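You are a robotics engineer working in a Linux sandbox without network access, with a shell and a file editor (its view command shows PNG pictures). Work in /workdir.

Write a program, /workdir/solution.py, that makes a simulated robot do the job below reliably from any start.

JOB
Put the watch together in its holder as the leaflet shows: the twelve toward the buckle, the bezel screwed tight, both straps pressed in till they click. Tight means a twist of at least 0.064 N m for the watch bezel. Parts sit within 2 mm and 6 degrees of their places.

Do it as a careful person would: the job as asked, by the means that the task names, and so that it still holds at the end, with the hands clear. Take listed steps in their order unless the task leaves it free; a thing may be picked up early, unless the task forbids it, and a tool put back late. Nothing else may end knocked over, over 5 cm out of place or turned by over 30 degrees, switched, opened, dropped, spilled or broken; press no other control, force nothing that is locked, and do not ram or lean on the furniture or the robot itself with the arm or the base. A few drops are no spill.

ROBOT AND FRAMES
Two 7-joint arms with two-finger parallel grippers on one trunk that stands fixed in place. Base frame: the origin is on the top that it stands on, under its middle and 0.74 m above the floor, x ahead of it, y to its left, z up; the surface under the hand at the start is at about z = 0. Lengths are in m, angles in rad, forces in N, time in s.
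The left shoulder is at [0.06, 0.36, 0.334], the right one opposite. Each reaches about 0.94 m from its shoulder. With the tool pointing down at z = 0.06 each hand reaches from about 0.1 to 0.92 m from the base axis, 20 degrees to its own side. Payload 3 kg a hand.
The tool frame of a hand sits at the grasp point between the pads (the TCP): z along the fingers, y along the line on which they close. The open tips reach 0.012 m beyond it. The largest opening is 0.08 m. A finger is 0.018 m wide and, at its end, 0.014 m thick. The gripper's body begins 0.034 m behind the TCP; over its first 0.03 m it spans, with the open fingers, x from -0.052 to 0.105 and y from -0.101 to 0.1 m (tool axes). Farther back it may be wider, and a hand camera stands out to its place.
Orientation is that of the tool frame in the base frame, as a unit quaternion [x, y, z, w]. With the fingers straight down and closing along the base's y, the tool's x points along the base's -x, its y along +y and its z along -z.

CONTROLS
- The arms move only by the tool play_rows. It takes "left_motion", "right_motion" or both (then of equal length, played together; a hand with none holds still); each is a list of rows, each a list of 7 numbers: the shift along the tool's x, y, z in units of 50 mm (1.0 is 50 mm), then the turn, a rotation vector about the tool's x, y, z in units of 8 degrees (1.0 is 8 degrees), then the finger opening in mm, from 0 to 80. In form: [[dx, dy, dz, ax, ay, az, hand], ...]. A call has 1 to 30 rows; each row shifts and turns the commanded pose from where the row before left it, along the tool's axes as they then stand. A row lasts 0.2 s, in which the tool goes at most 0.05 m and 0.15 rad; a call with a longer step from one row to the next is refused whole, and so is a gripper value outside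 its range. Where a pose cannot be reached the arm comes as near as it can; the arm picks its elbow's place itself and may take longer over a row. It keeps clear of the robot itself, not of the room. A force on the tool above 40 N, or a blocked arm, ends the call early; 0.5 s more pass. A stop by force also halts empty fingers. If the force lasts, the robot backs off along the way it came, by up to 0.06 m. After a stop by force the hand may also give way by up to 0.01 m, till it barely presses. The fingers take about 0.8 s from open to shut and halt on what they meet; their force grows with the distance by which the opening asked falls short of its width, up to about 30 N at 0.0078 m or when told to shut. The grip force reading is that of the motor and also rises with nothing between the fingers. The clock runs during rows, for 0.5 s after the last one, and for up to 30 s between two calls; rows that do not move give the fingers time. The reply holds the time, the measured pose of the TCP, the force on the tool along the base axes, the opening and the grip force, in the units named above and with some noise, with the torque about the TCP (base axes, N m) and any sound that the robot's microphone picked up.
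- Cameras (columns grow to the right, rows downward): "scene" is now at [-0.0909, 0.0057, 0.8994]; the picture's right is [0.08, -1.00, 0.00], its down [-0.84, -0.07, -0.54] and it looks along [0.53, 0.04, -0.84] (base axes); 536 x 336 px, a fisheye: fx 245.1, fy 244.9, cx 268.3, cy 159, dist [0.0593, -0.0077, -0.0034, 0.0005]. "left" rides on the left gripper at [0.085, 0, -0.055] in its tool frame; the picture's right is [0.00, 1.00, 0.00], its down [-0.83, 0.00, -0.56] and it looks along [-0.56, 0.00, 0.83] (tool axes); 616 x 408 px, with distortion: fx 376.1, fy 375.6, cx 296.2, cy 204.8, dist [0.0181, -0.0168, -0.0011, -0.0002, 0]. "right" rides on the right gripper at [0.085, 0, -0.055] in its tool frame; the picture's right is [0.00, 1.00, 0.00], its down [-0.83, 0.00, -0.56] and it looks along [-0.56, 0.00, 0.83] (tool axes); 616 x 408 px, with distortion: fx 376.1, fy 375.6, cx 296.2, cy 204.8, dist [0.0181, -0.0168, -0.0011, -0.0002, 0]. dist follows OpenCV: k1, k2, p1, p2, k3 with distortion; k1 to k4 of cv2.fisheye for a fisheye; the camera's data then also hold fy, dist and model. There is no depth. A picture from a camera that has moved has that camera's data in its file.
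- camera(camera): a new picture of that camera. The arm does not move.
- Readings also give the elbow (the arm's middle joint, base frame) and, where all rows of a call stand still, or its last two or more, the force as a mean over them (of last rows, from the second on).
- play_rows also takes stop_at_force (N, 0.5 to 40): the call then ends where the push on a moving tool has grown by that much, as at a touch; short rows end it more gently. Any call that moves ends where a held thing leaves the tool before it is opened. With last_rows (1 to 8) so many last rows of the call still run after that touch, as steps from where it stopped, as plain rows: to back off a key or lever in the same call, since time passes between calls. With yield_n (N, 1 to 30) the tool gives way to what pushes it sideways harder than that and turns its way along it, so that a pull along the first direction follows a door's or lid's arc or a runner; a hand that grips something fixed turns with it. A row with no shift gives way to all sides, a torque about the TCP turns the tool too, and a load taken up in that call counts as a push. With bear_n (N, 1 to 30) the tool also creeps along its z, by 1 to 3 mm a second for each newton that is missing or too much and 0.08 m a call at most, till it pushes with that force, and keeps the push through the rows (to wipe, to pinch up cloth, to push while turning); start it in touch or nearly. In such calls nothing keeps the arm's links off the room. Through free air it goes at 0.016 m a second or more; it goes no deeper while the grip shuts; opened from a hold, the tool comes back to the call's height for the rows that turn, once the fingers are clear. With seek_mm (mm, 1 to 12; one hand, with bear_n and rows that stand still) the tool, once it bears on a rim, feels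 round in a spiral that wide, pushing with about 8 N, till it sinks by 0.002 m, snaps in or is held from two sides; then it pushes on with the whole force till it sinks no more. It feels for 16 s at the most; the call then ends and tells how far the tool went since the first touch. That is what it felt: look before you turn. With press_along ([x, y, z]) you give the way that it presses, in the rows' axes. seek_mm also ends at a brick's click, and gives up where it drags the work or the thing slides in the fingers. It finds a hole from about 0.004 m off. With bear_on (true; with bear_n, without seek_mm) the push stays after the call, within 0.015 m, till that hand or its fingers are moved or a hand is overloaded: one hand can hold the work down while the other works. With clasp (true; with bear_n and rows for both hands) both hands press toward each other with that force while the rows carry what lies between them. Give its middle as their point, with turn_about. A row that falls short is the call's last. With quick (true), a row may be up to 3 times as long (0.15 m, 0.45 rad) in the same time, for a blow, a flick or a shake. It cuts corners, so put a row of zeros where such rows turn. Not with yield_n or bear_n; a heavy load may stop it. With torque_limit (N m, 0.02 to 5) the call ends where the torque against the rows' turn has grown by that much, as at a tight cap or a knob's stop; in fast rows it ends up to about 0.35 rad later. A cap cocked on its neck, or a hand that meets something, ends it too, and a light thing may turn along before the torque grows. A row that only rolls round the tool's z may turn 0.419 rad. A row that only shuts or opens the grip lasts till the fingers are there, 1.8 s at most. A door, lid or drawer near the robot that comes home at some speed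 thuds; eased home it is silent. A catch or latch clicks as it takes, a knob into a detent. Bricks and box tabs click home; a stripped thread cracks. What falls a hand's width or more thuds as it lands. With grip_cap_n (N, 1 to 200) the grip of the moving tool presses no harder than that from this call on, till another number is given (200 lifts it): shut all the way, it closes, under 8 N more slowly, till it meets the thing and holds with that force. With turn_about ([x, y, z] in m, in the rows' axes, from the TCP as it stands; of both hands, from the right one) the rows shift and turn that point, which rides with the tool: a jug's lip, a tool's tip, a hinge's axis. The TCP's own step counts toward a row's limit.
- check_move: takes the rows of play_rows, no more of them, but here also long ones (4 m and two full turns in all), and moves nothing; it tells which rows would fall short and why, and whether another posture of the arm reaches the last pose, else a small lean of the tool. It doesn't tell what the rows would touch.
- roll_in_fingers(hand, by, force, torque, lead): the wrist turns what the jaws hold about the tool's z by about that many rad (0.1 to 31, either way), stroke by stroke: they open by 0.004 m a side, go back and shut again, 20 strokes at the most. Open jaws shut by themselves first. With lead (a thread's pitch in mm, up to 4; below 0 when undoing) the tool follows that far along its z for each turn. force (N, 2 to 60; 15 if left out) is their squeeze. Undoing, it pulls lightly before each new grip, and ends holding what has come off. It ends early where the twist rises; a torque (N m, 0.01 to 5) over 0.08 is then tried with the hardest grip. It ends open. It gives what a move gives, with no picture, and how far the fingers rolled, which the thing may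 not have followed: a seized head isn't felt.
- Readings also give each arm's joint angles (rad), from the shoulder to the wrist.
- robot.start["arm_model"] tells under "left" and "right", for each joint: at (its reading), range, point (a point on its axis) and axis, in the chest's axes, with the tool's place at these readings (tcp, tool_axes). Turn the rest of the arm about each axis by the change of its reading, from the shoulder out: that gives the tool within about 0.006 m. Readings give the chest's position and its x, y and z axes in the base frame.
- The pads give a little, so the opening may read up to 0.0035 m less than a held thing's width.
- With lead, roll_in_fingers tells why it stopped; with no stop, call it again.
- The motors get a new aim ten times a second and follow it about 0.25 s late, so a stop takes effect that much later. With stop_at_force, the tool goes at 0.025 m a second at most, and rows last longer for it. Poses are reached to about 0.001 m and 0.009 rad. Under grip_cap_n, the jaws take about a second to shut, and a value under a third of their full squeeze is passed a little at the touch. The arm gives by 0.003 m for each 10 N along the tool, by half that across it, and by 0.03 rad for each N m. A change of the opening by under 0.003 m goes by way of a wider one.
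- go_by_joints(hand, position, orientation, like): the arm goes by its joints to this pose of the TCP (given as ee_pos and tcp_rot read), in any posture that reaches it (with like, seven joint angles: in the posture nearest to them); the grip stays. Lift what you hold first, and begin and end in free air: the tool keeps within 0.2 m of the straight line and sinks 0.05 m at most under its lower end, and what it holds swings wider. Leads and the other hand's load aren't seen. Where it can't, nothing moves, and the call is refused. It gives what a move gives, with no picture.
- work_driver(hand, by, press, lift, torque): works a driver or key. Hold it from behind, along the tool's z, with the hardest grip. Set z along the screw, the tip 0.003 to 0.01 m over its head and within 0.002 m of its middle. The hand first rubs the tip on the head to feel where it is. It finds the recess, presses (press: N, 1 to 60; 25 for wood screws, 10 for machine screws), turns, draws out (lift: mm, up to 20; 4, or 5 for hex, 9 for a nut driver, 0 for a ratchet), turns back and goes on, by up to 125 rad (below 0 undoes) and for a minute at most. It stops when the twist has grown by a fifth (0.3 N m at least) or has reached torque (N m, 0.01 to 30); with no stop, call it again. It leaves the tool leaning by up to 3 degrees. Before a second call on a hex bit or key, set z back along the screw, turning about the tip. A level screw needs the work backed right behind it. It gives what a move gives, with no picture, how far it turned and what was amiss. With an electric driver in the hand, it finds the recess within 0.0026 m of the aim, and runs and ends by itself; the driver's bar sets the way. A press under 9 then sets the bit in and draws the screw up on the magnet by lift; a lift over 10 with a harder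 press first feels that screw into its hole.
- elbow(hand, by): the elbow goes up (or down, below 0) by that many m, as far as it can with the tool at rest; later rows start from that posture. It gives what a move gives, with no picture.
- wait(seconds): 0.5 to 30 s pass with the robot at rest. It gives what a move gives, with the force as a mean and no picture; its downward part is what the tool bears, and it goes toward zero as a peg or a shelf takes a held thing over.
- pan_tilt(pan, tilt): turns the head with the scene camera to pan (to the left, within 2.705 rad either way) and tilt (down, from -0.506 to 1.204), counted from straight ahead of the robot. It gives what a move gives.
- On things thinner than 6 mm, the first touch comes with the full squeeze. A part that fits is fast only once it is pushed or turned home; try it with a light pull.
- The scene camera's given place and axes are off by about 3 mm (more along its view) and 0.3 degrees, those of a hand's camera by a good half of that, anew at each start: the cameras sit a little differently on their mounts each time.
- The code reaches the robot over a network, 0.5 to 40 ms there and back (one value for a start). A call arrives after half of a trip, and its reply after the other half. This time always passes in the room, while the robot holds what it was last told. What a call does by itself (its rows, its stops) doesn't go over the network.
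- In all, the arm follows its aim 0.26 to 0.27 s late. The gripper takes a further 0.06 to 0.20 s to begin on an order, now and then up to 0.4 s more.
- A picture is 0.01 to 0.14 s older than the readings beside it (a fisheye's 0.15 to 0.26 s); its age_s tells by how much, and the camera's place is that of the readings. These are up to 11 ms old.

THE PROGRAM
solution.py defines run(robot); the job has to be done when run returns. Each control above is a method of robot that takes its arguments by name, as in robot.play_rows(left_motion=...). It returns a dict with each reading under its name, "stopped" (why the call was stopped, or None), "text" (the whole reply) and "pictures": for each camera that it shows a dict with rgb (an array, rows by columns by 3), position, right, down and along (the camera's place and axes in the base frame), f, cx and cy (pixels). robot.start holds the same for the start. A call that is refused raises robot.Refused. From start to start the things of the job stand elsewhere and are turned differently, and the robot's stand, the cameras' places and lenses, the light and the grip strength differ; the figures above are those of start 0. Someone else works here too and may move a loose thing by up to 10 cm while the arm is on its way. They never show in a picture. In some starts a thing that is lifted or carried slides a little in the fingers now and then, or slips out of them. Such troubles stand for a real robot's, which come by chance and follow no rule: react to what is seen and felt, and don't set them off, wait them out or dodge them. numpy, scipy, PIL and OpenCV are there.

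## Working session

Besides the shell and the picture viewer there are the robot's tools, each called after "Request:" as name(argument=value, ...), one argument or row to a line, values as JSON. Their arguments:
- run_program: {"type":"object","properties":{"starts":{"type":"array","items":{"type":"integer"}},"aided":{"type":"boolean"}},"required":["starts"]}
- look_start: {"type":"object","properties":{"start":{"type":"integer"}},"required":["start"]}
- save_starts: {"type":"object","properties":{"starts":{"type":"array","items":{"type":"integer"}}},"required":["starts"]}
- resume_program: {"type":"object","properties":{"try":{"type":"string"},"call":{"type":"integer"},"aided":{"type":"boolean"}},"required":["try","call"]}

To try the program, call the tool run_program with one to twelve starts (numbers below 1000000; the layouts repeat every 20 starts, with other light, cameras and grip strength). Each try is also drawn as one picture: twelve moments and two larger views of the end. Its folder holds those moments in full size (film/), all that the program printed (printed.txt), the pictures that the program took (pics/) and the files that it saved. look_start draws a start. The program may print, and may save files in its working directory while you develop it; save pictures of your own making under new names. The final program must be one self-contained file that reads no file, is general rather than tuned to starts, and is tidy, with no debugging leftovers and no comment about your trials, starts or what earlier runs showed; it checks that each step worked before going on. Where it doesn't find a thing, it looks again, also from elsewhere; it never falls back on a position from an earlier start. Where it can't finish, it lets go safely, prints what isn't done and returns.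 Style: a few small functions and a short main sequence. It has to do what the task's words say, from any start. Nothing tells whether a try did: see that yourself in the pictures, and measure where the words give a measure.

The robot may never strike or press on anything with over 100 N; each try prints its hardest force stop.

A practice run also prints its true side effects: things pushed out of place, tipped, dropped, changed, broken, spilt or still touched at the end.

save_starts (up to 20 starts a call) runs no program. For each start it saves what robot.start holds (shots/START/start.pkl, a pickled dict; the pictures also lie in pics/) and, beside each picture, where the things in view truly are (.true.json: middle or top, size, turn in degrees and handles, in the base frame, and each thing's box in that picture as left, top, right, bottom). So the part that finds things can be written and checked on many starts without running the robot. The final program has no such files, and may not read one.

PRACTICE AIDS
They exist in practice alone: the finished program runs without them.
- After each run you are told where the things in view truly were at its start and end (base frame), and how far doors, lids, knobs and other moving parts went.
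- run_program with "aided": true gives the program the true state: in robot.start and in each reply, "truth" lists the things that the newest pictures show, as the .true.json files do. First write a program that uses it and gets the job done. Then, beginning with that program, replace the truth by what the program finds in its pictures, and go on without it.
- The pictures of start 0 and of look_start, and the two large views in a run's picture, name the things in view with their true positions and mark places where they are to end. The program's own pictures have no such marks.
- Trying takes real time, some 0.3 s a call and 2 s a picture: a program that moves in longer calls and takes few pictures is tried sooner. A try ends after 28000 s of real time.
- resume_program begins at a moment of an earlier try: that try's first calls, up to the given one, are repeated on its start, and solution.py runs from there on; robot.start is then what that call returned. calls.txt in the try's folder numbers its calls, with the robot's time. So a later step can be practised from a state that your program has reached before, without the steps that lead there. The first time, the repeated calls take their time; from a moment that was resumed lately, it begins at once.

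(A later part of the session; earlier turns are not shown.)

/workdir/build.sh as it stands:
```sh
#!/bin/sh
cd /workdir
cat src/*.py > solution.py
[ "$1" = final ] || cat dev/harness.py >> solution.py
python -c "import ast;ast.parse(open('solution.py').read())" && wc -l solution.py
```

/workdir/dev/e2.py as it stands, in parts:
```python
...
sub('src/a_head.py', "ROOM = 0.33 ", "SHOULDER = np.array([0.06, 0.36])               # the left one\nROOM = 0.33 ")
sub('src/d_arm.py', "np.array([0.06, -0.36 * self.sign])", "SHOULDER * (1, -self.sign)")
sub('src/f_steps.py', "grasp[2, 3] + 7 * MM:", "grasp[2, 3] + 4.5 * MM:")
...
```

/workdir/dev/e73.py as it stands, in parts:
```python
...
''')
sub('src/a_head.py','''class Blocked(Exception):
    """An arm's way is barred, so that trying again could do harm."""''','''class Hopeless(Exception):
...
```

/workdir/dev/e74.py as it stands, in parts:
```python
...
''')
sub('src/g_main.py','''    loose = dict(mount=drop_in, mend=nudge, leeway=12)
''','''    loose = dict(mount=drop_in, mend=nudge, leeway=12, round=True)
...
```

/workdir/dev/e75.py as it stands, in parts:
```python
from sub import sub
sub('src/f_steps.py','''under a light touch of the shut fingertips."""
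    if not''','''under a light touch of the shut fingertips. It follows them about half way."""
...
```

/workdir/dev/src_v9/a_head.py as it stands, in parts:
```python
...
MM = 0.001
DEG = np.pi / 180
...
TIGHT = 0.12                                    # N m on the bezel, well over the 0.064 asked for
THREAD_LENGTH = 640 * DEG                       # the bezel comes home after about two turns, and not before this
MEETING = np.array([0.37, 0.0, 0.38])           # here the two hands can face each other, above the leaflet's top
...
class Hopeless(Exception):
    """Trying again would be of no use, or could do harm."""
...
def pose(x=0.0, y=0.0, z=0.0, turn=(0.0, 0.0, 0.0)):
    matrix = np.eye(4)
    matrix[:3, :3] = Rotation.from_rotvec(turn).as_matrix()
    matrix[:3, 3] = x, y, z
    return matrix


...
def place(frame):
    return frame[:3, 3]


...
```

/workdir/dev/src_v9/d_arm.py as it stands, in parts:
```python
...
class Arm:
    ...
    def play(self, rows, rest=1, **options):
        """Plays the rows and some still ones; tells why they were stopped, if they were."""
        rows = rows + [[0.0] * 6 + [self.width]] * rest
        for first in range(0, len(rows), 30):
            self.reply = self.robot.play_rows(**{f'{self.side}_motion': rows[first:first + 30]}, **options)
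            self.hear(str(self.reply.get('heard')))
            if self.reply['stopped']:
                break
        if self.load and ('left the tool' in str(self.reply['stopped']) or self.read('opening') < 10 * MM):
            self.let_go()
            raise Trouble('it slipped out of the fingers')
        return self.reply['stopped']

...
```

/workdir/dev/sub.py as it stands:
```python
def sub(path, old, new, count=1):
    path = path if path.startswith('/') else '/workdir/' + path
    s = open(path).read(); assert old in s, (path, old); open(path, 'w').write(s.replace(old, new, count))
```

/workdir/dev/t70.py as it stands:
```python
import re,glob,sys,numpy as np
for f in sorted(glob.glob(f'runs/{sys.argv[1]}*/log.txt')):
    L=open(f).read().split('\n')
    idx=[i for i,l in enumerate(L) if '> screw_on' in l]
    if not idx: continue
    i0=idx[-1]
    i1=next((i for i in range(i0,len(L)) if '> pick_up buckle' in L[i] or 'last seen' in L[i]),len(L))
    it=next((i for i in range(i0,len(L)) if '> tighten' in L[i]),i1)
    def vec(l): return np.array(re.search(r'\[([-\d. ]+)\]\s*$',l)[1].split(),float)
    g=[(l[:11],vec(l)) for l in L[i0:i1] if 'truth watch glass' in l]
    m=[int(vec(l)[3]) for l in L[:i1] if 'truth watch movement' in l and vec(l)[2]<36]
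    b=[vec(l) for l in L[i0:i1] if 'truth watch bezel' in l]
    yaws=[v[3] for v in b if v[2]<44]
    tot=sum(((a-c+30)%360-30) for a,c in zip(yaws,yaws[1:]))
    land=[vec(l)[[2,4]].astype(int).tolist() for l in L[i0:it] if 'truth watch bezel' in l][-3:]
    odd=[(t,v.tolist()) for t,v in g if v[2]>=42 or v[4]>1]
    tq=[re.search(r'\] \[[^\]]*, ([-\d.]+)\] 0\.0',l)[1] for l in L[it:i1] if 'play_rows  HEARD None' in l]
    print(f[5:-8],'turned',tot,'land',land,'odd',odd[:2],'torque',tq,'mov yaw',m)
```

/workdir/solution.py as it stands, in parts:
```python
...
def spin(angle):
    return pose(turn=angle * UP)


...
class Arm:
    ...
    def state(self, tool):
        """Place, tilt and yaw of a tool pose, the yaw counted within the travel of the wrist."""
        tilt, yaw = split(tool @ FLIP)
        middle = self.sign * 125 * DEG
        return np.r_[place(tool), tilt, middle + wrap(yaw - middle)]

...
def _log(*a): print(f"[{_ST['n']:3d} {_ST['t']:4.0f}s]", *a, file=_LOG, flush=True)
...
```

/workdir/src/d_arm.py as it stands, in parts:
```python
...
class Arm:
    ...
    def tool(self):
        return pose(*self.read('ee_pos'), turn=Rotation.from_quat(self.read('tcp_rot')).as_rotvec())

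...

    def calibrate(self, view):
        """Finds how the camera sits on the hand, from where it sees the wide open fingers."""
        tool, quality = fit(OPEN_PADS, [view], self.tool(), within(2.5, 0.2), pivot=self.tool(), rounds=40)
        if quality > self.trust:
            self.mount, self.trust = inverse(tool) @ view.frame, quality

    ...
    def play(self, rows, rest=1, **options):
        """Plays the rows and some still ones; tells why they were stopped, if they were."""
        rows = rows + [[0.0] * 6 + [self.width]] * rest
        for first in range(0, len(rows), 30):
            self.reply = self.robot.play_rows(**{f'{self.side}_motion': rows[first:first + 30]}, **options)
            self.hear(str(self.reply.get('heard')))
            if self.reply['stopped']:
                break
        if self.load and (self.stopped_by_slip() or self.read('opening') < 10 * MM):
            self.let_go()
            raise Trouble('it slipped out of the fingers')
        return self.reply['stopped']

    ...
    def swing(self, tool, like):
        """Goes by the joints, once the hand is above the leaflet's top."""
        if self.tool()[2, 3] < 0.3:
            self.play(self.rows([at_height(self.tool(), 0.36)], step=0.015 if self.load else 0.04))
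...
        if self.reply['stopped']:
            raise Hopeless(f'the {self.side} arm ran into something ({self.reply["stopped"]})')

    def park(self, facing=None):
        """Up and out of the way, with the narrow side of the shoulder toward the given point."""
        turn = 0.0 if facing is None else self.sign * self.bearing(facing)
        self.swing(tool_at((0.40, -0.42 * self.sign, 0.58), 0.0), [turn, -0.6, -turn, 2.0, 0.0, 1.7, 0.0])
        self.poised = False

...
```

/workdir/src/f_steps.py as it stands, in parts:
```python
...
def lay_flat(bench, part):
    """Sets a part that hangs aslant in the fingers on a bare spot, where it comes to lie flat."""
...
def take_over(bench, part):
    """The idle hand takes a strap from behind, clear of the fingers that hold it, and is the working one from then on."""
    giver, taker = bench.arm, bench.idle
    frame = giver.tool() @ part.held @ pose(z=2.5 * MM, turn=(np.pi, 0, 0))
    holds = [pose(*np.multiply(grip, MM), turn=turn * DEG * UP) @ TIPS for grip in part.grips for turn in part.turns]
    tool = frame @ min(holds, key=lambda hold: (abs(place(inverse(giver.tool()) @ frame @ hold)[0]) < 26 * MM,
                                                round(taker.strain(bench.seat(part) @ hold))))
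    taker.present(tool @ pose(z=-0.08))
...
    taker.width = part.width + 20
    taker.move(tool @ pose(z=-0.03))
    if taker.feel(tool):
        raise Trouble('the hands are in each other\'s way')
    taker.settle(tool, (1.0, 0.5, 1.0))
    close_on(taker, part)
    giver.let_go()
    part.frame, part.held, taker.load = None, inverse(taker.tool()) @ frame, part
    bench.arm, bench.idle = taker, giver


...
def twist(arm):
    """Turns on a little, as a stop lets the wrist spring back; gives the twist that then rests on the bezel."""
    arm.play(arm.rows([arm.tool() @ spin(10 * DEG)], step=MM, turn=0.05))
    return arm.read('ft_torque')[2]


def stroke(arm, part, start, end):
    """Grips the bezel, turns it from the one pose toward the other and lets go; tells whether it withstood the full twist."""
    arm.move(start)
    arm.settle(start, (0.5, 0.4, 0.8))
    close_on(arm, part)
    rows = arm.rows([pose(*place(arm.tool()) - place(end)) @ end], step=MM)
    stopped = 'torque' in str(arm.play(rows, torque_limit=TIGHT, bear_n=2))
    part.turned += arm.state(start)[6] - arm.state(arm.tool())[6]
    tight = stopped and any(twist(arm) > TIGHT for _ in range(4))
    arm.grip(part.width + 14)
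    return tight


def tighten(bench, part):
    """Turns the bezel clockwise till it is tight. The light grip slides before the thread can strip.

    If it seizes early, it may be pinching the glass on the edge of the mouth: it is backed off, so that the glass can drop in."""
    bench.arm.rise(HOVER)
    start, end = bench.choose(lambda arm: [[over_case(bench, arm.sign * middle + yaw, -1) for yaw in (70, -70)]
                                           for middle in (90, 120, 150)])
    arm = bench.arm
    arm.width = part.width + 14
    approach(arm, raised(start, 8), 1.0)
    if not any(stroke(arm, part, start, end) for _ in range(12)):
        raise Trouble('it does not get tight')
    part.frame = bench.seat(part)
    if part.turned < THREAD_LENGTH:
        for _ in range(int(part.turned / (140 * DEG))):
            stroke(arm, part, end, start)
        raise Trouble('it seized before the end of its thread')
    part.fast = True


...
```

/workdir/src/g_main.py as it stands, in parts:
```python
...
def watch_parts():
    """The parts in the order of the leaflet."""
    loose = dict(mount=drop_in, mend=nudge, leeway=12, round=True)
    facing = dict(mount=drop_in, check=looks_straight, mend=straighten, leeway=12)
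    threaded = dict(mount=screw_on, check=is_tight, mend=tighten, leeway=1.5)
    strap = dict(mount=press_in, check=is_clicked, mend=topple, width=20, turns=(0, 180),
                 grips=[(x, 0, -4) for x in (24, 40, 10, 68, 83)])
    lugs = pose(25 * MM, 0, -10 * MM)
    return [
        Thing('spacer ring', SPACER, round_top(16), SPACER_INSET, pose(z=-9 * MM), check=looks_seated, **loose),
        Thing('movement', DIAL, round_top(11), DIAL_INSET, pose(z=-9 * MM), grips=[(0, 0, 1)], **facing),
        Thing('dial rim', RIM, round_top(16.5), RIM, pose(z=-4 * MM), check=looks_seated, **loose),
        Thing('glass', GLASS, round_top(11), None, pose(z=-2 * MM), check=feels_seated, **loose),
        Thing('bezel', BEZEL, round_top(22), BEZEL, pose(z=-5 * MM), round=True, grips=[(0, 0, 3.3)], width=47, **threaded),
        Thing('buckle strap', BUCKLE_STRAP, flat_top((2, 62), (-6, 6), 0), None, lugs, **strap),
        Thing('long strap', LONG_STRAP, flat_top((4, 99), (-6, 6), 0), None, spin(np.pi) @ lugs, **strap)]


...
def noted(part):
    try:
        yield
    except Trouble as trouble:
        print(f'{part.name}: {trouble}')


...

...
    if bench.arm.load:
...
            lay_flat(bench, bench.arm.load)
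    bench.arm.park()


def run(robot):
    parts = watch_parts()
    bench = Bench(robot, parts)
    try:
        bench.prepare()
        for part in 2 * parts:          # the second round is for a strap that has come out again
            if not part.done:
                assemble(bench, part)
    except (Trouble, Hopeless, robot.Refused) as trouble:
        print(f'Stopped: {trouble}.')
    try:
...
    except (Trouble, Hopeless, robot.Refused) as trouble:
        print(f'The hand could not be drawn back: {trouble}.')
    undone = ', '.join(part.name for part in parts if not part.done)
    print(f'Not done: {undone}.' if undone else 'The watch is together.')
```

```bash
cd /workdir/dev; cat > e76.py <<'EOF'
from sub import sub
sub('src/d_arm.py','''        self.reply = self.robot.go_by_joints(
            hand=self.side, position=place(tool).tolist(),
            orientation=Rotation.from_matrix(tool[:3, :3]).as_quat().tolist(), like=[float(q) for q in like])
''','''        order = dict(hand=self.side, position=place(tool).tolist(), like=[float(angle) for angle in like],
                     orientation=Rotation.from_matrix(tool[:3, :3]).as_quat().tolist())
        self.reply = self.robot.go_by_joints(**order)
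        if self.stopped_by_slip():
            self.reply = self.robot.go_by_joints(**order)
''')
sub('src/d_arm.py','''('left the tool' in str(self.reply['stopped']) or''','''(self.stopped_by_slip() or''')
sub('src/d_arm.py','''    def calibrate(self, view):''','''    def stopped_by_slip(self):
        return 'left the tool' in str(self.reply['stopped'])

    def calibrate(self, view):''')
sub('src/f_steps.py','''    taker.width = part.width + 20
''','''    giver.play([])                      # notices if the strap has slipped out meanwhile
    taker.width = part.width + 20
''')
sub('src/g_main.py','''def run(robot):''','''def withdraw(bench):
    """Lays down what the hand still holds and takes it out of the way."""
    if bench.arm.load:
        with noted(bench.arm.load):
            lay_flat(bench, bench.arm.load)
    bench.arm.park()


def run(robot):''')
sub('src/g_main.py','''        if bench.arm.load:
            lay_flat(bench, bench.arm.load)
        bench.arm.park()
    except''','''        withdraw(bench)
    except''')
EOF
python e76.py; cd ..; sed -n '/^def turn_over/,/^# ---/p' src/f_steps.py; sed -n '/    def swing/,/def park/p' src/d_arm.py; tail -32 src/g_main.py; ls dev/exp_*; awk '/> screw_on/{f=1} f' runs/076_start324/log.txt | grep -E "truth watch (glass|bezel|movement)|> " | cut -c1-100 | head -70
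```

```text
def turn_over(bench, part):
    """Turns a strap face up by passing it from hand to hand."""
    sign = bench.arm.sign
    bench.arm.come(MEETING)
    bench.arm.present(tool_at(MEETING, sign * 90 * DEG, tilt=(sign * 90 * DEG, 0, 0)))
    try:
        take_over(bench, part)
    finally:
        bench.idle.play(bench.idle.rows([bench.idle.tool() @ pose(z=-0.06)], step=0.015))
        bench.idle.park()
        bench.arm.come(bench.middle + STATIONS[0])


# ---------------------------------------------------------------- the parts that lie loose in the case
    def swing(self, tool, like):
        """Goes by the joints, once the hand is above the leaflet's top."""
        if self.tool()[2, 3] < 0.3:
            self.play(self.rows([at_height(self.tool(), 0.36)], step=0.015 if self.load else 0.04))
        order = dict(hand=self.side, position=place(tool).tolist(), like=[float(angle) for angle in like],
                     orientation=Rotation.from_matrix(tool[:3, :3]).as_quat().tolist())
        self.reply = self.robot.go_by_joints(**order)
        if self.stopped_by_slip():
            self.reply = self.robot.go_by_joints(**order)
        if self.reply['stopped']:
            raise Hopeless(f'the {self.side} arm ran into something ({self.reply["stopped"]})')

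    def park(self, facing=None):
        with noted(part):
            bench.arm.rise(HOVER)
            if not bench.arm.load and part.check(bench, part):
                part.frame, part.done = bench.seat(part), True
                return
    raise Trouble(f'the {part.name} could not be fitted')


def withdraw(bench):
    """Lays down what the hand still holds and takes it out of the way."""
    if bench.arm.load:
        with noted(bench.arm.load):
            lay_flat(bench, bench.arm.load)
    bench.arm.park()


def run(robot):
    parts = watch_parts()
    bench = Bench(robot, parts)
    try:
        bench.prepare()
        for part in 2 * parts:          # the second round is for a strap that has come out again
            if not part.done:
                assemble(bench, part)
    except (Trouble, Hopeless, robot.Refused) as trouble:
        print(f'Stopped: {trouble}.')
    try:
        withdraw(bench)
    except (Trouble, Hopeless, robot.Refused) as trouble:
        print(f'The hand could not be drawn back: {trouble}.')
    undone = ', '.join(part.name for part in parts if not part.done)
    print(f'Not done: {undone}.' if undone else 'The watch is together.')
dev/exp_back.py
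dev/exp_click.py
dev/exp_drop.py
dev/exp_edge.py
dev/exp_go.py
dev/exp_grip.py
dev/exp_hover.py
dev/exp_land.py
dev/exp_land2.py
dev/exp_land3.py
dev/exp_lean.py
dev/exp_off.py
dev/exp_reach.py
dev/exp_resume.py
dev/exp_roll.py
dev/exp_seek.py
dev/exp_skew.py
dev/exp_slip.py
dev/exp_slip1.py
dev/exp_timeout.py
dev/exp_turn.py
dev/exp_wiggle.py
[144  167s] > screw_on bezel
[145  168s]         truth watch bezel [ 143. -118.   64.  -90.    0.]
[146  171s]         truth watch bezel [139.  49.  61. -87.   1.]
[148  172s]         truth watch bezel [138.  49.  53. -87.   2.]
[149  174s]         truth watch bezel [138.  49.  48. -87.   2.]
[150  176s]         truth watch glass [138.  46.  41. -89.   5.]
[150  176s]         truth watch bezel [138.  49.  43. -86.   1.]
[151  177s] > tighten bezel
[154  183s] > come
[161  198s]         truth watch glass [138.  47.  41. -91.   5.]
[161  198s]         truth watch bezel [ 138.   50.   42.  134.    0.]
[168  213s]         truth watch bezel [138.  50.  41.  -7.   0.]
[169  214s]         truth watch glass [138.  47.  41. -92.   3.]
[172  222s]         truth watch glass [138.  47.  41. -92.   5.]
[173  227s]         truth watch glass [138.  48.  42. -95.   0.]
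[173  227s]         truth watch bezel [ 138.   50.   41. -147.    0.]
[178  237s]         truth watch glass [ 137.   48.   42. -117.    0.]
[178  237s]         truth watch bezel [ 138.   50.   41. -170.    0.]
[179  239s]         truth watch glass [ 136.   48.   42. -127.    0.]
[179  239s]         truth watch bezel [ 138.   50.   41. -180.    0.]
[180  240s]         truth watch glass [ 137.   48.   42. -131.    0.]
[180  240s]         truth watch bezel [ 138.   50.   41.  172.    0.]
[184  248s]         truth watch movement [138.  49.  34. -93.   0.]
[184  248s]         truth watch glass [ 137.   48.   42. -128.    0.]
[184  248s]         truth watch bezel [ 138.   50.   41.  175.    0.]
[185  249s]         truth watch glass [ 137.   48.   42. -133.    0.]
[185  249s]         truth watch bezel [ 138.   50.   41.  170.    0.]
[192  256s]         truth watch glass [ 137.   48.   42. -130.    0.]
[192  256s]         truth watch bezel [ 138.   50.   41.  174.    0.]
[193  258s]         truth watch glass [ 137.   48.   42. -136.    0.]
[193  258s]         truth watch bezel [ 138.   50.   41.  167.    0.]
[194  259s]         truth watch glass [ 137.   48.   42. -136.    2.]
[196  262s]         truth watch glass [ 137.   49.   42. -136.    0.]
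[197  262s]         truth watch glass [ 137.   48.   42. -133.    0.]
[197  262s]         truth watch bezel [ 138.   50.   41.  170.    0.]
[198  264s]         truth watch glass [ 137.   49.   42. -139.    0.]
[198  264s]         truth watch bezel [ 138.   50.   41.  164.    0.]
[199  265s]         truth watch glass [ 137.   49.   42. -139.    2.]
[200  266s] > tighten bezel
[205  276s]         truth watch glass [ 136.   48.   42. -139.    0.]
[206  276s]         truth watch movement [138.  50.  34. -91.   0.]
[206  276s]         truth watch bezel [ 138.   50.   41.  166.    0.]
[207  278s]         truth watch movement [138.  50.  34. -93.   0.]
[207  278s]         truth watch bezel [ 138.   50.   41.  163.    0.]
[208  279s]         truth watch glass [ 137.   48.   42. -140.    2.]
[210  285s]         truth watch glass [ 137.   48.   42. -139.    0.]
[211  286s]         truth watch bezel [ 138.   50.   41.  165.    0.]
[212  287s]         truth watch bezel [ 138.   50.   41.  163.    0.]
[213  288s]         truth watch glass [ 137.   48.   41. -140.    2.]
[215  291s]         truth watch glass [ 136.   48.   42. -139.    0.]
[216  292s]         truth watch bezel [ 138.   50.   41.  165.    0.]
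[217  294s]         truth watch bezel [ 138.   50.   41.  163.    0.]
[218  295s]         truth watch glass [ 137.   48.   41. -139.    2.]
[220  298s]         truth watch glass [ 137.   48.   42. -139.    0.]
[221  298s]         truth watch bezel [ 138.   50.   41.  165.    0.]
[223  301s]         truth watch glass [ 137.   48.   41. -139.    2.]
[224  302s] > tighten bezel
[233  315s]         truth watch movement [138.  49.  34. -91.   0.]
[233  315s]         truth watch bezel [ 138.   50.   41.  162.    0.]
[234  317s]         truth watch movement [138.  49.  34. -93.   0.]
[234  317s]         truth watch glass [ 138.   49.   40. -143.    0.]
[234  317s]         truth watch bezel [ 138.   50.   41.  153.    0.]
[235  318s]         truth watch bezel [ 138.   49.   41.  143.    0.]
[236  320s]         truth watch bezel [ 138.   49.   41.  133.    0.]
[237  322s]         truth watch bezel [ 138.   49.   41.  123.    0.]
[242  332s]         truth watch bezel [138.  50.  40. -15.   0.]
[248  346s]         truth watch movement [138.  49.  34. -91.   0.]
[248  346s]         truth watch glass [ 138.   50.   40. -141.    0.]
[248  346s]         truth watch bezel [138.  50.  40. -85.   0.]
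[249  347s]         truth watch movement [138.  50.  34. -93.   0.]
```

```bash
cd /workdir/dev; cat > e77.py <<'EOF'
from sub import sub
sub('src/f_steps.py','''    part.turned += arm.state(start)[6] - arm.state(arm.tool())[6]
    tight = stopped and any(twist(arm) > TIGHT for _ in range(4))
''','''    tight = stopped and any(twist(arm) > TIGHT for _ in range(4))
    gone = arm.state(start)[6] - arm.state(arm.tool())[6]
    if not tight or abs(gone) > 45 * DEG:           # less may be only the play of the grip and the holder
        part.turned += gone
''')
sub('src/f_steps.py','''it is backed off, so that the glass can drop in.''','''it is worked to and fro till the glass drops in.''')
sub('src/a_head.py','THREAD_LENGTH = 640','THREAD_LENGTH = 600')
EOF
python e77.py; cd ..; awk 'length>130 {print FILENAME":"FNR": "length": "$0}' src/*.py
cat > dev/exp_pinch.py <<'EOF'

# ======== experiment: the glass is left on the edge of the mouth; no straps
_T0, _play, _aim, _assemble, _stroke = _time.time(), Arm.play, aim, assemble, stroke
def _play2(self, *a, **k):
    if _time.time() - _T0 > 1000: raise Hopeless('experiment timed out')
    return _play(self, *a, **k)
Arm.play = _play2
def aim(bench, part):
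    tool = _aim(bench, part)
    if part.name == 'glass':
        rnd = np.random.default_rng(int(bench.robot.start['pictures']['scene']['rgb'].sum()))
        r, a = rnd.uniform(2.6, 3.6), rnd.uniform(0, 6.28)
        print('OFF', round(r, 1), round(a / DEG))
        return pose(r * np.cos(a) * MM, r * np.sin(a) * MM) @ tool
    return tool
def stroke(arm, part, start, end):
    r = _stroke(arm, part, start, end)
    _log('STROKE', 'fwd' if arm.state(start)[6] > arm.state(end)[6] else 'back', r, round(part.turned / DEG))
    return r
def assemble(bench, part):
    if part.name == 'glass': part.check = lambda *a: True
    if part.is_strap: part.done = True
    else: _assemble(bench, part)
EOF
cp -r src dev/src_v10; ./build.sh; cat dev/exp_pinch.py >> solution.py
```

```text
1297 solution.py
```

Request:
run_program(
  starts=[324,205,201,203,206,210,219,222,300,209],
  aided=true,
)

```text
start 324: the program ran to its end; ended at 280 s after 200 calls; force stops 0; side effects: none; picture: runs/077_start324/film.png
truly, at the start (base frame, m): movement spacer ring middle [0.143, 0.215, 0.025], turned -90.0 degrees; watch movement middle [0.203, 0.15, 0.026], turned -115.0 degrees; watch bezel middle [0.143, -0.118, 0.027], turned -90.0 degrees; buckle strap middle [0.267, -0.063, 0.024], turned -90.0 degrees; long watch strap middle [0.267, 0.161, 0.023], turned -90.0 degrees; watch leaflet middle [0.436, 0.111, 0.133], turned -83.0 degrees
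truly, at the end (base frame, m): watch movement middle [0.138, 0.05, 0.034], turned -91.0 degrees; dial rim middle [0.138, 0.05, 0.038], turned -92.0 degrees; watch glass middle [0.138, 0.05, 0.04], turned -89.0 degrees; watch bezel middle [0.138, 0.05, 0.04], turned -91.0 degrees; buckle strap middle [0.267, -0.063, 0.024], turned -90.0 degrees; long watch strap middle [0.267, 0.161, 0.023], turned -90.0 degrees
OFF 2.6 331
The watch is together.
calls 200 robot s 280 real s 480

start 205: the program ran to its end; ended at 332 s after 252 calls; force stops 0; side effects: none; picture: runs/077_start205/film.png
truly, at the start (base frame, m): watch movement middle [0.203, 0.15, 0.026], turned -115.0 degrees; watch bezel middle [0.143, -0.118, 0.027], turned -90.0 degrees; buckle strap middle [0.267, -0.063, 0.024], turned -90.0 degrees; long watch strap middle [0.267, 0.161, 0.023], turned -90.0 degrees; watch leaflet middle [0.451, 0.04, 0.133], turned -99.0 degrees; watch board middle [0.188, 0.05, 0.018], turned -90.0 degrees; open watch case middle [0.136, 0.05, 0.035], turned -90.0 degrees
truly, at the end (base frame, m): watch movement middle [0.138, 0.05, 0.034], turned -92.0 degrees; dial rim middle [0.138, 0.05, 0.038], turned -91.0 degrees; watch glass middle [0.138, 0.05, 0.04], turned -90.0 degrees; watch bezel middle [0.138, 0.05, 0.04], turned -90.0 degrees; buckle strap middle [0.267, -0.063, 0.024], turned -90.0 degrees; long watch strap middle [0.267, 0.161, 0.023], turned -90.0 degrees
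OFF 2.7 270
The watch is together.
calls 252 robot s 332 real s 561

start 201: the program ran to its end; ended at 300 s after 225 calls; force stops 0; side effects: none; picture: runs/077_start201/film.png
truly, at the start (base frame, m): watch movement middle [0.303, 0.1, 0.026], turned -115.0 degrees; watch bezel middle [0.243, -0.168, 0.027], turned -90.0 degrees; buckle strap middle [0.367, -0.113, 0.024], turned -90.0 degrees; long watch strap middle [0.367, 0.111, 0.023], turned -90.0 degrees; watch leaflet middle [0.527, -0.091, 0.133], turned -89.0 degrees; cloth basket middle [0.423, -0.5, 0.04], turned -90.0 degrees; purple display cloth middle [0.487, -0.548, 0.034]; pink polishing cloth middle [0.341, -0.484, 0.04]
truly, at the end (base frame, m): watch movement middle [0.238, 0.0, 0.034], turned -92.0 degrees; dial rim middle [0.238, 0.0, 0.038], turned -91.0 degrees; watch glass middle [0.238, 0.0, 0.04], turned -91.0 degrees; watch bezel middle [0.238, 0.0, 0.04], turned -91.0 degrees; buckle strap middle [0.367, -0.113, 0.024], turned -90.0 degrees; long watch strap middle [0.367, 0.111, 0.023], turned -90.0 degrees
OFF 2.8 272
The watch is together.
calls 225 robot s 300 real s 491

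start 203: the program ran to its end; ended at 298 s after 223 calls; force stops 0; side effects: none; picture: runs/077_start203/film.png
truly, at the start (base frame, m): watch movement middle [0.253, 0.2, 0.026], turned -115.0 degrees; watch bezel middle [0.193, -0.068, 0.027], turned -90.0 degrees; buckle strap middle [0.317, -0.013, 0.024], turned -90.0 degrees; long watch strap middle [0.317, 0.211, 0.023], turned -90.0 degrees; watch leaflet middle [0.473, 0.01, 0.133], turned -87.0 degrees; watch board middle [0.238, 0.1, 0.018], turned -90.0 degrees; open watch case middle [0.186, 0.1, 0.035], turned -90.0 degrees
truly, at the end (base frame, m): watch movement middle [0.188, 0.1, 0.034], turned -92.0 degrees; watch bezel middle [0.188, 0.1, 0.04], turned -90.0 degrees; buckle strap middle [0.317, -0.013, 0.024], turned -90.0 degrees; long watch strap middle [0.317, 0.211, 0.023], turned -90.0 degrees
OFF 2.7 80
The watch is together.
calls 223 robot s 298 real s 520

start 206: the program ran to its end; ended at 294 s after 232 calls; force stops 0; side effects: none; picture: runs/077_start206/film.png
truly, at the start (base frame, m): watch movement middle [0.253, 0.15, 0.026], turned -115.0 degrees; watch bezel middle [0.193, -0.118, 0.027], turned -90.0 degrees; buckle strap middle [0.317, -0.063, 0.024], turned -90.0 degrees; long watch strap middle [0.317, 0.161, 0.023], turned -90.0 degrees; watch leaflet middle [0.524, 0.062, 0.133], turned -89.0 degrees
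truly, at the end (base frame, m): watch movement middle [0.188, 0.049, 0.034], turned -92.0 degrees; dial rim middle [0.188, 0.049, 0.038], turned -92.0 degrees; watch glass middle [0.188, 0.049, 0.04], turned -131.0 degrees; watch bezel middle [0.188, 0.049, 0.04], turned -91.0 degrees; buckle strap middle [0.317, -0.063, 0.024], turned -90.0 degrees; long watch strap middle [0.317, 0.161, 0.023], turned -90.0 degrees
OFF 2.9 359
The watch is together.
calls 232 robot s 294 real s 516

start 210: the program ran to its end; ended at 263 s after 194 calls; force stops 0; side effects: none; picture: runs/077_start210/film.png
truly, at the start (base frame, m): watch movement middle [0.303, 0.25, 0.026], turned -115.0 degrees; watch bezel middle [0.243, -0.018, 0.027], turned -90.0 degrees; buckle strap middle [0.367, 0.037, 0.024], turned -90.0 degrees; long watch strap middle [0.367, 0.261, 0.023], turned -90.0 degrees; watch leaflet middle [0.558, 0.08, 0.133], turned -83.0 degrees; open watch case middle [0.236, 0.15, 0.035], turned -90.0 degrees; watch board middle [0.288, 0.15, 0.018], turned -90.0 degrees
truly, at the end (base frame, m): watch movement middle [0.238, 0.149, 0.034], turned -89.0 degrees; watch bezel middle [0.238, 0.149, 0.04], turned -91.0 degrees; buckle strap middle [0.367, 0.037, 0.024], turned -90.0 degrees; long watch strap middle [0.367, 0.261, 0.023], turned -90.0 degrees
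OFF 3.2 11
The watch is together.
calls 194 robot s 263 real s 499

start 219: the program ran to its end; ended at 286 s after 213 calls; force stops 0; side effects: none; picture: runs/077_start219/film.png
truly, at the start (base frame, m): watch movement middle [0.253, 0.1, 0.026], turned -115.0 degrees; watch bezel middle [0.193, -0.168, 0.027], turned -90.0 degrees; buckle strap middle [0.317, -0.113, 0.024], turned -90.0 degrees; long watch strap middle [0.317, 0.111, 0.023], turned -90.0 degrees; watch leaflet middle [0.501, -0.048, 0.133], turned -98.0 degrees; watch board middle [0.238, 0.0, 0.018], turned -90.0 degrees; open watch case middle [0.186, 0.0, 0.035], turned -90.0 degrees; cloth basket middle [0.373, -0.5, 0.04], turned -90.0 degrees; pink polishing cloth middle [0.291, -0.484, 0.04]
truly, at the end (base frame, m): watch movement middle [0.188, 0.0, 0.034], turned -95.0 degrees; dial rim middle [0.188, 0.0, 0.038], turned -95.0 degrees; watch glass middle [0.188, 0.0, 0.04], turned -95.0 degrees; watch bezel middle [0.188, 0.0, 0.04], turned -90.0 degrees; buckle strap middle [0.317, -0.113, 0.024], turned -90.0 degrees; long watch strap middle [0.317, 0.111, 0.023], turned -90.0 degrees
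OFF 2.9 220
The watch is together.
calls 213 robot s 286 real s 489

start 222: the program ran to its end; ended at 310 s after 240 calls; force stops 0; side effects: none; picture: runs/077_start222/film.png
truly, at the start (base frame, m): watch movement middle [0.303, 0.1, 0.026], turned -115.0 degrees; watch bezel middle [0.243, -0.168, 0.027], turned -90.0 degrees; buckle strap middle [0.367, -0.113, 0.024], turned -90.0 degrees; long watch strap middle [0.367, 0.111, 0.023], turned -90.0 degrees; watch leaflet middle [0.54, 0.043, 0.133], turned -91.0 degrees; purple display cloth middle [0.487, -0.548, 0.034]; cloth basket middle [0.423, -0.5, 0.04], turned -90.0 degrees; pink polishing cloth middle [0.341, -0.484, 0.04]
truly, at the end (base frame, m): watch movement middle [0.238, 0.0, 0.034], turned -92.0 degrees; dial rim middle [0.238, 0.0, 0.038], turned -91.0 degrees; watch glass middle [0.238, 0.0, 0.04], turned -96.0 degrees; watch bezel middle [0.238, 0.0, 0.04], turned -90.0 degrees; buckle strap middle [0.367, -0.113, 0.024], turned -90.0 degrees; long watch strap middle [0.367, 0.111, 0.023], turned -90.0 degrees
OFF 3.5 279
The watch is together.
calls 240 robot s 310 real s 531

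start 300: the program ran to its end; ended at 305 s after 234 calls; force stops 0; side effects: none; picture: runs/077_start300/film.png
truly, at the start (base frame, m): watch movement middle [0.303, 0.1, 0.026], turned -115.0 degrees; watch bezel middle [0.243, -0.168, 0.027], turned -90.0 degrees; buckle strap middle [0.367, -0.113, 0.024], turned -90.0 degrees; long watch strap middle [0.367, 0.111, 0.023], turned -90.0 degrees; watch leaflet middle [0.549, -0.047, 0.133], turned -81.0 degrees; cloth basket middle [0.423, -0.5, 0.04], turned -90.0 degrees; pink polishing cloth middle [0.341, -0.484, 0.04]; watch board middle [0.288, 0.0, 0.018], turned -90.0 degrees; open watch case middle [0.236, 0.0, 0.035], turned -90.0 degrees; purple display cloth middle [0.487, -0.548, 0.034]
truly, at the end (base frame, m): watch movement middle [0.238, -0.001, 0.034], turned -92.0 degrees; dial rim middle [0.238, 0.0, 0.038], turned -90.0 degrees; watch glass middle [0.238, 0.0, 0.04], turned -93.0 degrees; watch bezel middle [0.238, -0.001, 0.04], turned -92.0 degrees; buckle strap middle [0.367, -0.113, 0.024], turned -90.0 degrees; long watch strap middle [0.367, 0.111, 0.023], turned -90.0 degrees
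OFF 2.6 160
bezel: it slipped out of the fingers
The watch is together.
calls 234 robot s 305 real s 526

start 209: the program ran to its end; ended at 251 s after 181 calls; force stops 0; side effects: none; picture: runs/077_start209/film.png
truly, at the start (base frame, m): watch movement middle [0.303, 0.15, 0.026], turned -115.0 degrees; watch bezel middle [0.243, -0.118, 0.027], turned -90.0 degrees; buckle strap middle [0.367, -0.063, 0.024], turned -90.0 degrees; long watch strap middle [0.367, 0.161, 0.023], turned -90.0 degrees; watch leaflet middle [0.583, 0.055, 0.133], turned -90.0 degrees; watch board middle [0.288, 0.05, 0.018], turned -90.0 degrees; open watch case middle [0.236, 0.05, 0.035], turned -90.0 degrees
truly, at the end (base frame, m): watch movement middle [0.238, 0.049, 0.034], turned -88.0 degrees; dial rim middle [0.238, 0.049, 0.038], turned -88.0 degrees; watch glass middle [0.238, 0.049, 0.04], turned -83.0 degrees; watch bezel middle [0.238, 0.049, 0.04], turned -91.0 degrees; buckle strap middle [0.367, -0.063, 0.024], turned -90.0 degrees; long watch strap middle [0.367, 0.161, 0.023], turned -90.0 degrees
OFF 3.4 237
The watch is together.
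calls 181 robot s 251 real s 470
```

```bash
cd /workdir; for r in runs/077*; do echo $r $(grep STROKE $r/log.txt | awk '{print $(NF-1)":"$NF}' | sed 's/False://') "| glass before bezel:" $(awk '/> pick_up bezel/{exit} /truth watch glass/{l=$0} END{print l}' $r/log.txt | sed 's/.*glass//'); done; python dev/t70.py 077 | sed 's/land.*torque/torque/' | cut -c1-150; awk '/> drop_in movement/{f=1} f' runs/077_start219/log.txt | grep -E "truth (watch (glass|movement|bezel)|open)|> (drop|screw|tighten|straighten)|STROKE|DIAL_INSET" | cut -c1-110 | tail -42
```

```text
runs/077_start201 140 281 421 561 701 True:701 | glass before bezel: [238. -2. 41. -90. 4.]
runs/077_start203 140 280 420 561 700 True:700 | glass before bezel: [188. 103. 41. -89. 5.]
runs/077_start205 126 266 406 546 686 True:733 | glass before bezel: [138. 48. 41. -89. 5.]
runs/077_start206 140 280 419 494 634 True:743 | glass before bezel: [191. 50. 41. -91. 5.]
runs/077_start209 140 280 420 560 700 True:700 | glass before bezel: [238. 50. 40. -83. 0.]
runs/077_start210 140 280 420 560 700 True:700 | glass before bezel: [242. 151. 41. -89. 6.]
runs/077_start219 140 280 420 560 700 True:700 | glass before bezel: [186. -2. 41. -90. 5.]
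runs/077_start222 140 280 420 560 700 True:700 | glass before bezel: [239. -3. 41. -88. 6.]
runs/077_start300 140 280 420 560 700 True:700 | glass before bezel: [235. 2. 41. -92. 6.]
runs/077_start324 140 280 420 560 700 True:700 | glass before bezel: [139. 48. 41. -89. 3.]
077_start201 turned 721.0 torque ['0.18'] mov yaw [-115, -90, -92, -91, -91]
077_start203 turned 720.0 torque ['0.06'] mov yaw [-90, -91]
077_start205 turned 721.0 torque ['0.14'] mov yaw [-90, -92]
077_start206 turned 721.0 torque ['0.09', '0.05'] mov yaw [-90, -92, -90, -92]
077_start209 turned 721.0 torque ['0.09'] mov yaw [-90, -88]
077_start210 turned 721.0 torque ['0.07'] mov yaw [-89, -87, -89]
077_start219 turned 720.0 torque ['0.04'] mov yaw [-115, -91, -93, -95]
077_start222 turned 721.0 torque ['0.02'] mov yaw [-115, -91]
077_start300 turned 721.0 torque ['0.14'] mov yaw [-90, -92]
077_start324 turned 721.0 torque ['0.16'] mov yaw [-115, -89, -91, -91, -91]
[ 61   77s]         truth watch movement [188.   0.  35. -91.   0.]
[ 68   82s]   fit DIAL_INSET [188.2   0.1  31.8   0.    0.  -90.1] q=0.93 moved [ 0.2  0.3 -0.2] [ 0.   0.  -0
[ 86  105s] > drop_in dial rim
[113  132s]         truth watch glass [264.  -1.  34. -90.   1.]
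[113  132s] > drop_in glass
[114  134s]         truth watch glass [263.  -1.  69. -90.   1.]
[115  136s]         truth watch glass [186.   1.  70. -90.   1.]
[117  137s]         truth watch glass [186.  -2.  57. -90.   1.]
[118  138s]         truth watch glass [187.  -2.  51. -90.   1.]
[120  140s]         truth watch glass [185.  -2.  51. -90.   1.]
[121  141s]         truth watch glass [184.  -2.  49. -90.   1.]
[122  142s]         truth watch glass [186.  -1.  49. -90.   1.]
[123  143s]         truth watch glass [186.  -2.  41. -90.   5.]
[139  160s]         truth watch bezel [ 192. -168.   37.  -90.    0.]
[139  160s] > screw_on bezel
[140  161s]         truth watch bezel [ 194. -168.   64.  -90.    0.]
[141  164s]         truth watch bezel [186.   0.  66. -90.   0.]
[143  165s]         truth watch bezel [188.   0.  52. -90.   1.]
[144  167s]         truth watch bezel [189.   0.  46. -90.   1.]
[146  168s]         truth watch bezel [187.  -1.  46. -90.   1.]
[147  170s]         truth watch bezel [186.   0.  44. -90.   0.]
[148  171s]         truth watch movement [188.   0.  34. -93.   0.]
[148  171s]         truth watch glass [188.   0.  40. -93.   0.]
[148  171s]         truth watch bezel [188.   0.  42. -90.   0.]
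[148  171s] > tighten bezel
[167  196s]         truth watch bezel [ 188.    0.   42.  130.    0.]
[168  198s] STROKE fwd False 140
[175  213s]         truth watch bezel [188.   0.  41. -11.   0.]
[176  214s] STROKE fwd False 280
[185  232s]         truth watch bezel [ 188.    0.   41. -150.    0.]
[186  233s] STROKE fwd False 420
[190  246s]         truth watch bezel [ 188.    0.   40.   70.    0.]
[191  247s] STROKE fwd False 560
[195  256s]         truth watch glass [188.   1.  40. -95.   0.]
[196  261s]         truth watch bezel [188.   0.  40. -69.   0.]
[197  262s] STROKE fwd False 700
[201  272s]         truth watch glass [188.   0.  40. -93.   0.]
[201  272s]         truth watch bezel [188.   0.  40. -88.   0.]
[202  274s]         truth watch movement [188.   0.  34. -95.   0.]
[202  274s]         truth watch glass [188.   0.  40. -95.   0.]
[202  274s]         truth watch bezel [188.   0.  40. -90.   0.]
[204  276s] STROKE fwd True 700
```

```bash
cd /workdir/dev; cat > e78.py <<'EOF'
from sub import sub
sub('src/g_main.py','''    lugs = pose(25 * MM, 0, -10 * MM)
''','''    lugs = pose(25 * MM, 0, -10 * MM)
    ahead = spin(1 * DEG)               # screwing the bezel on turns the movement back a little
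''')
sub('src/g_main.py','DIAL_INSET, pose(z=-9 * MM),','DIAL_INSET, pose(z=-9 * MM) @ ahead,')
EOF
python e78.py; cd ..; awk 'length>130 {print FILENAME":"FNR": "length": "$0}' src/*.py; cp -r src dev/src_v11; ./build.sh final; cp solution.py dev/final_2.py; grep -nE "open\(|pickle|truth|_log|TODO|experiment" solution.py
```

```text
1221 solution.py
```

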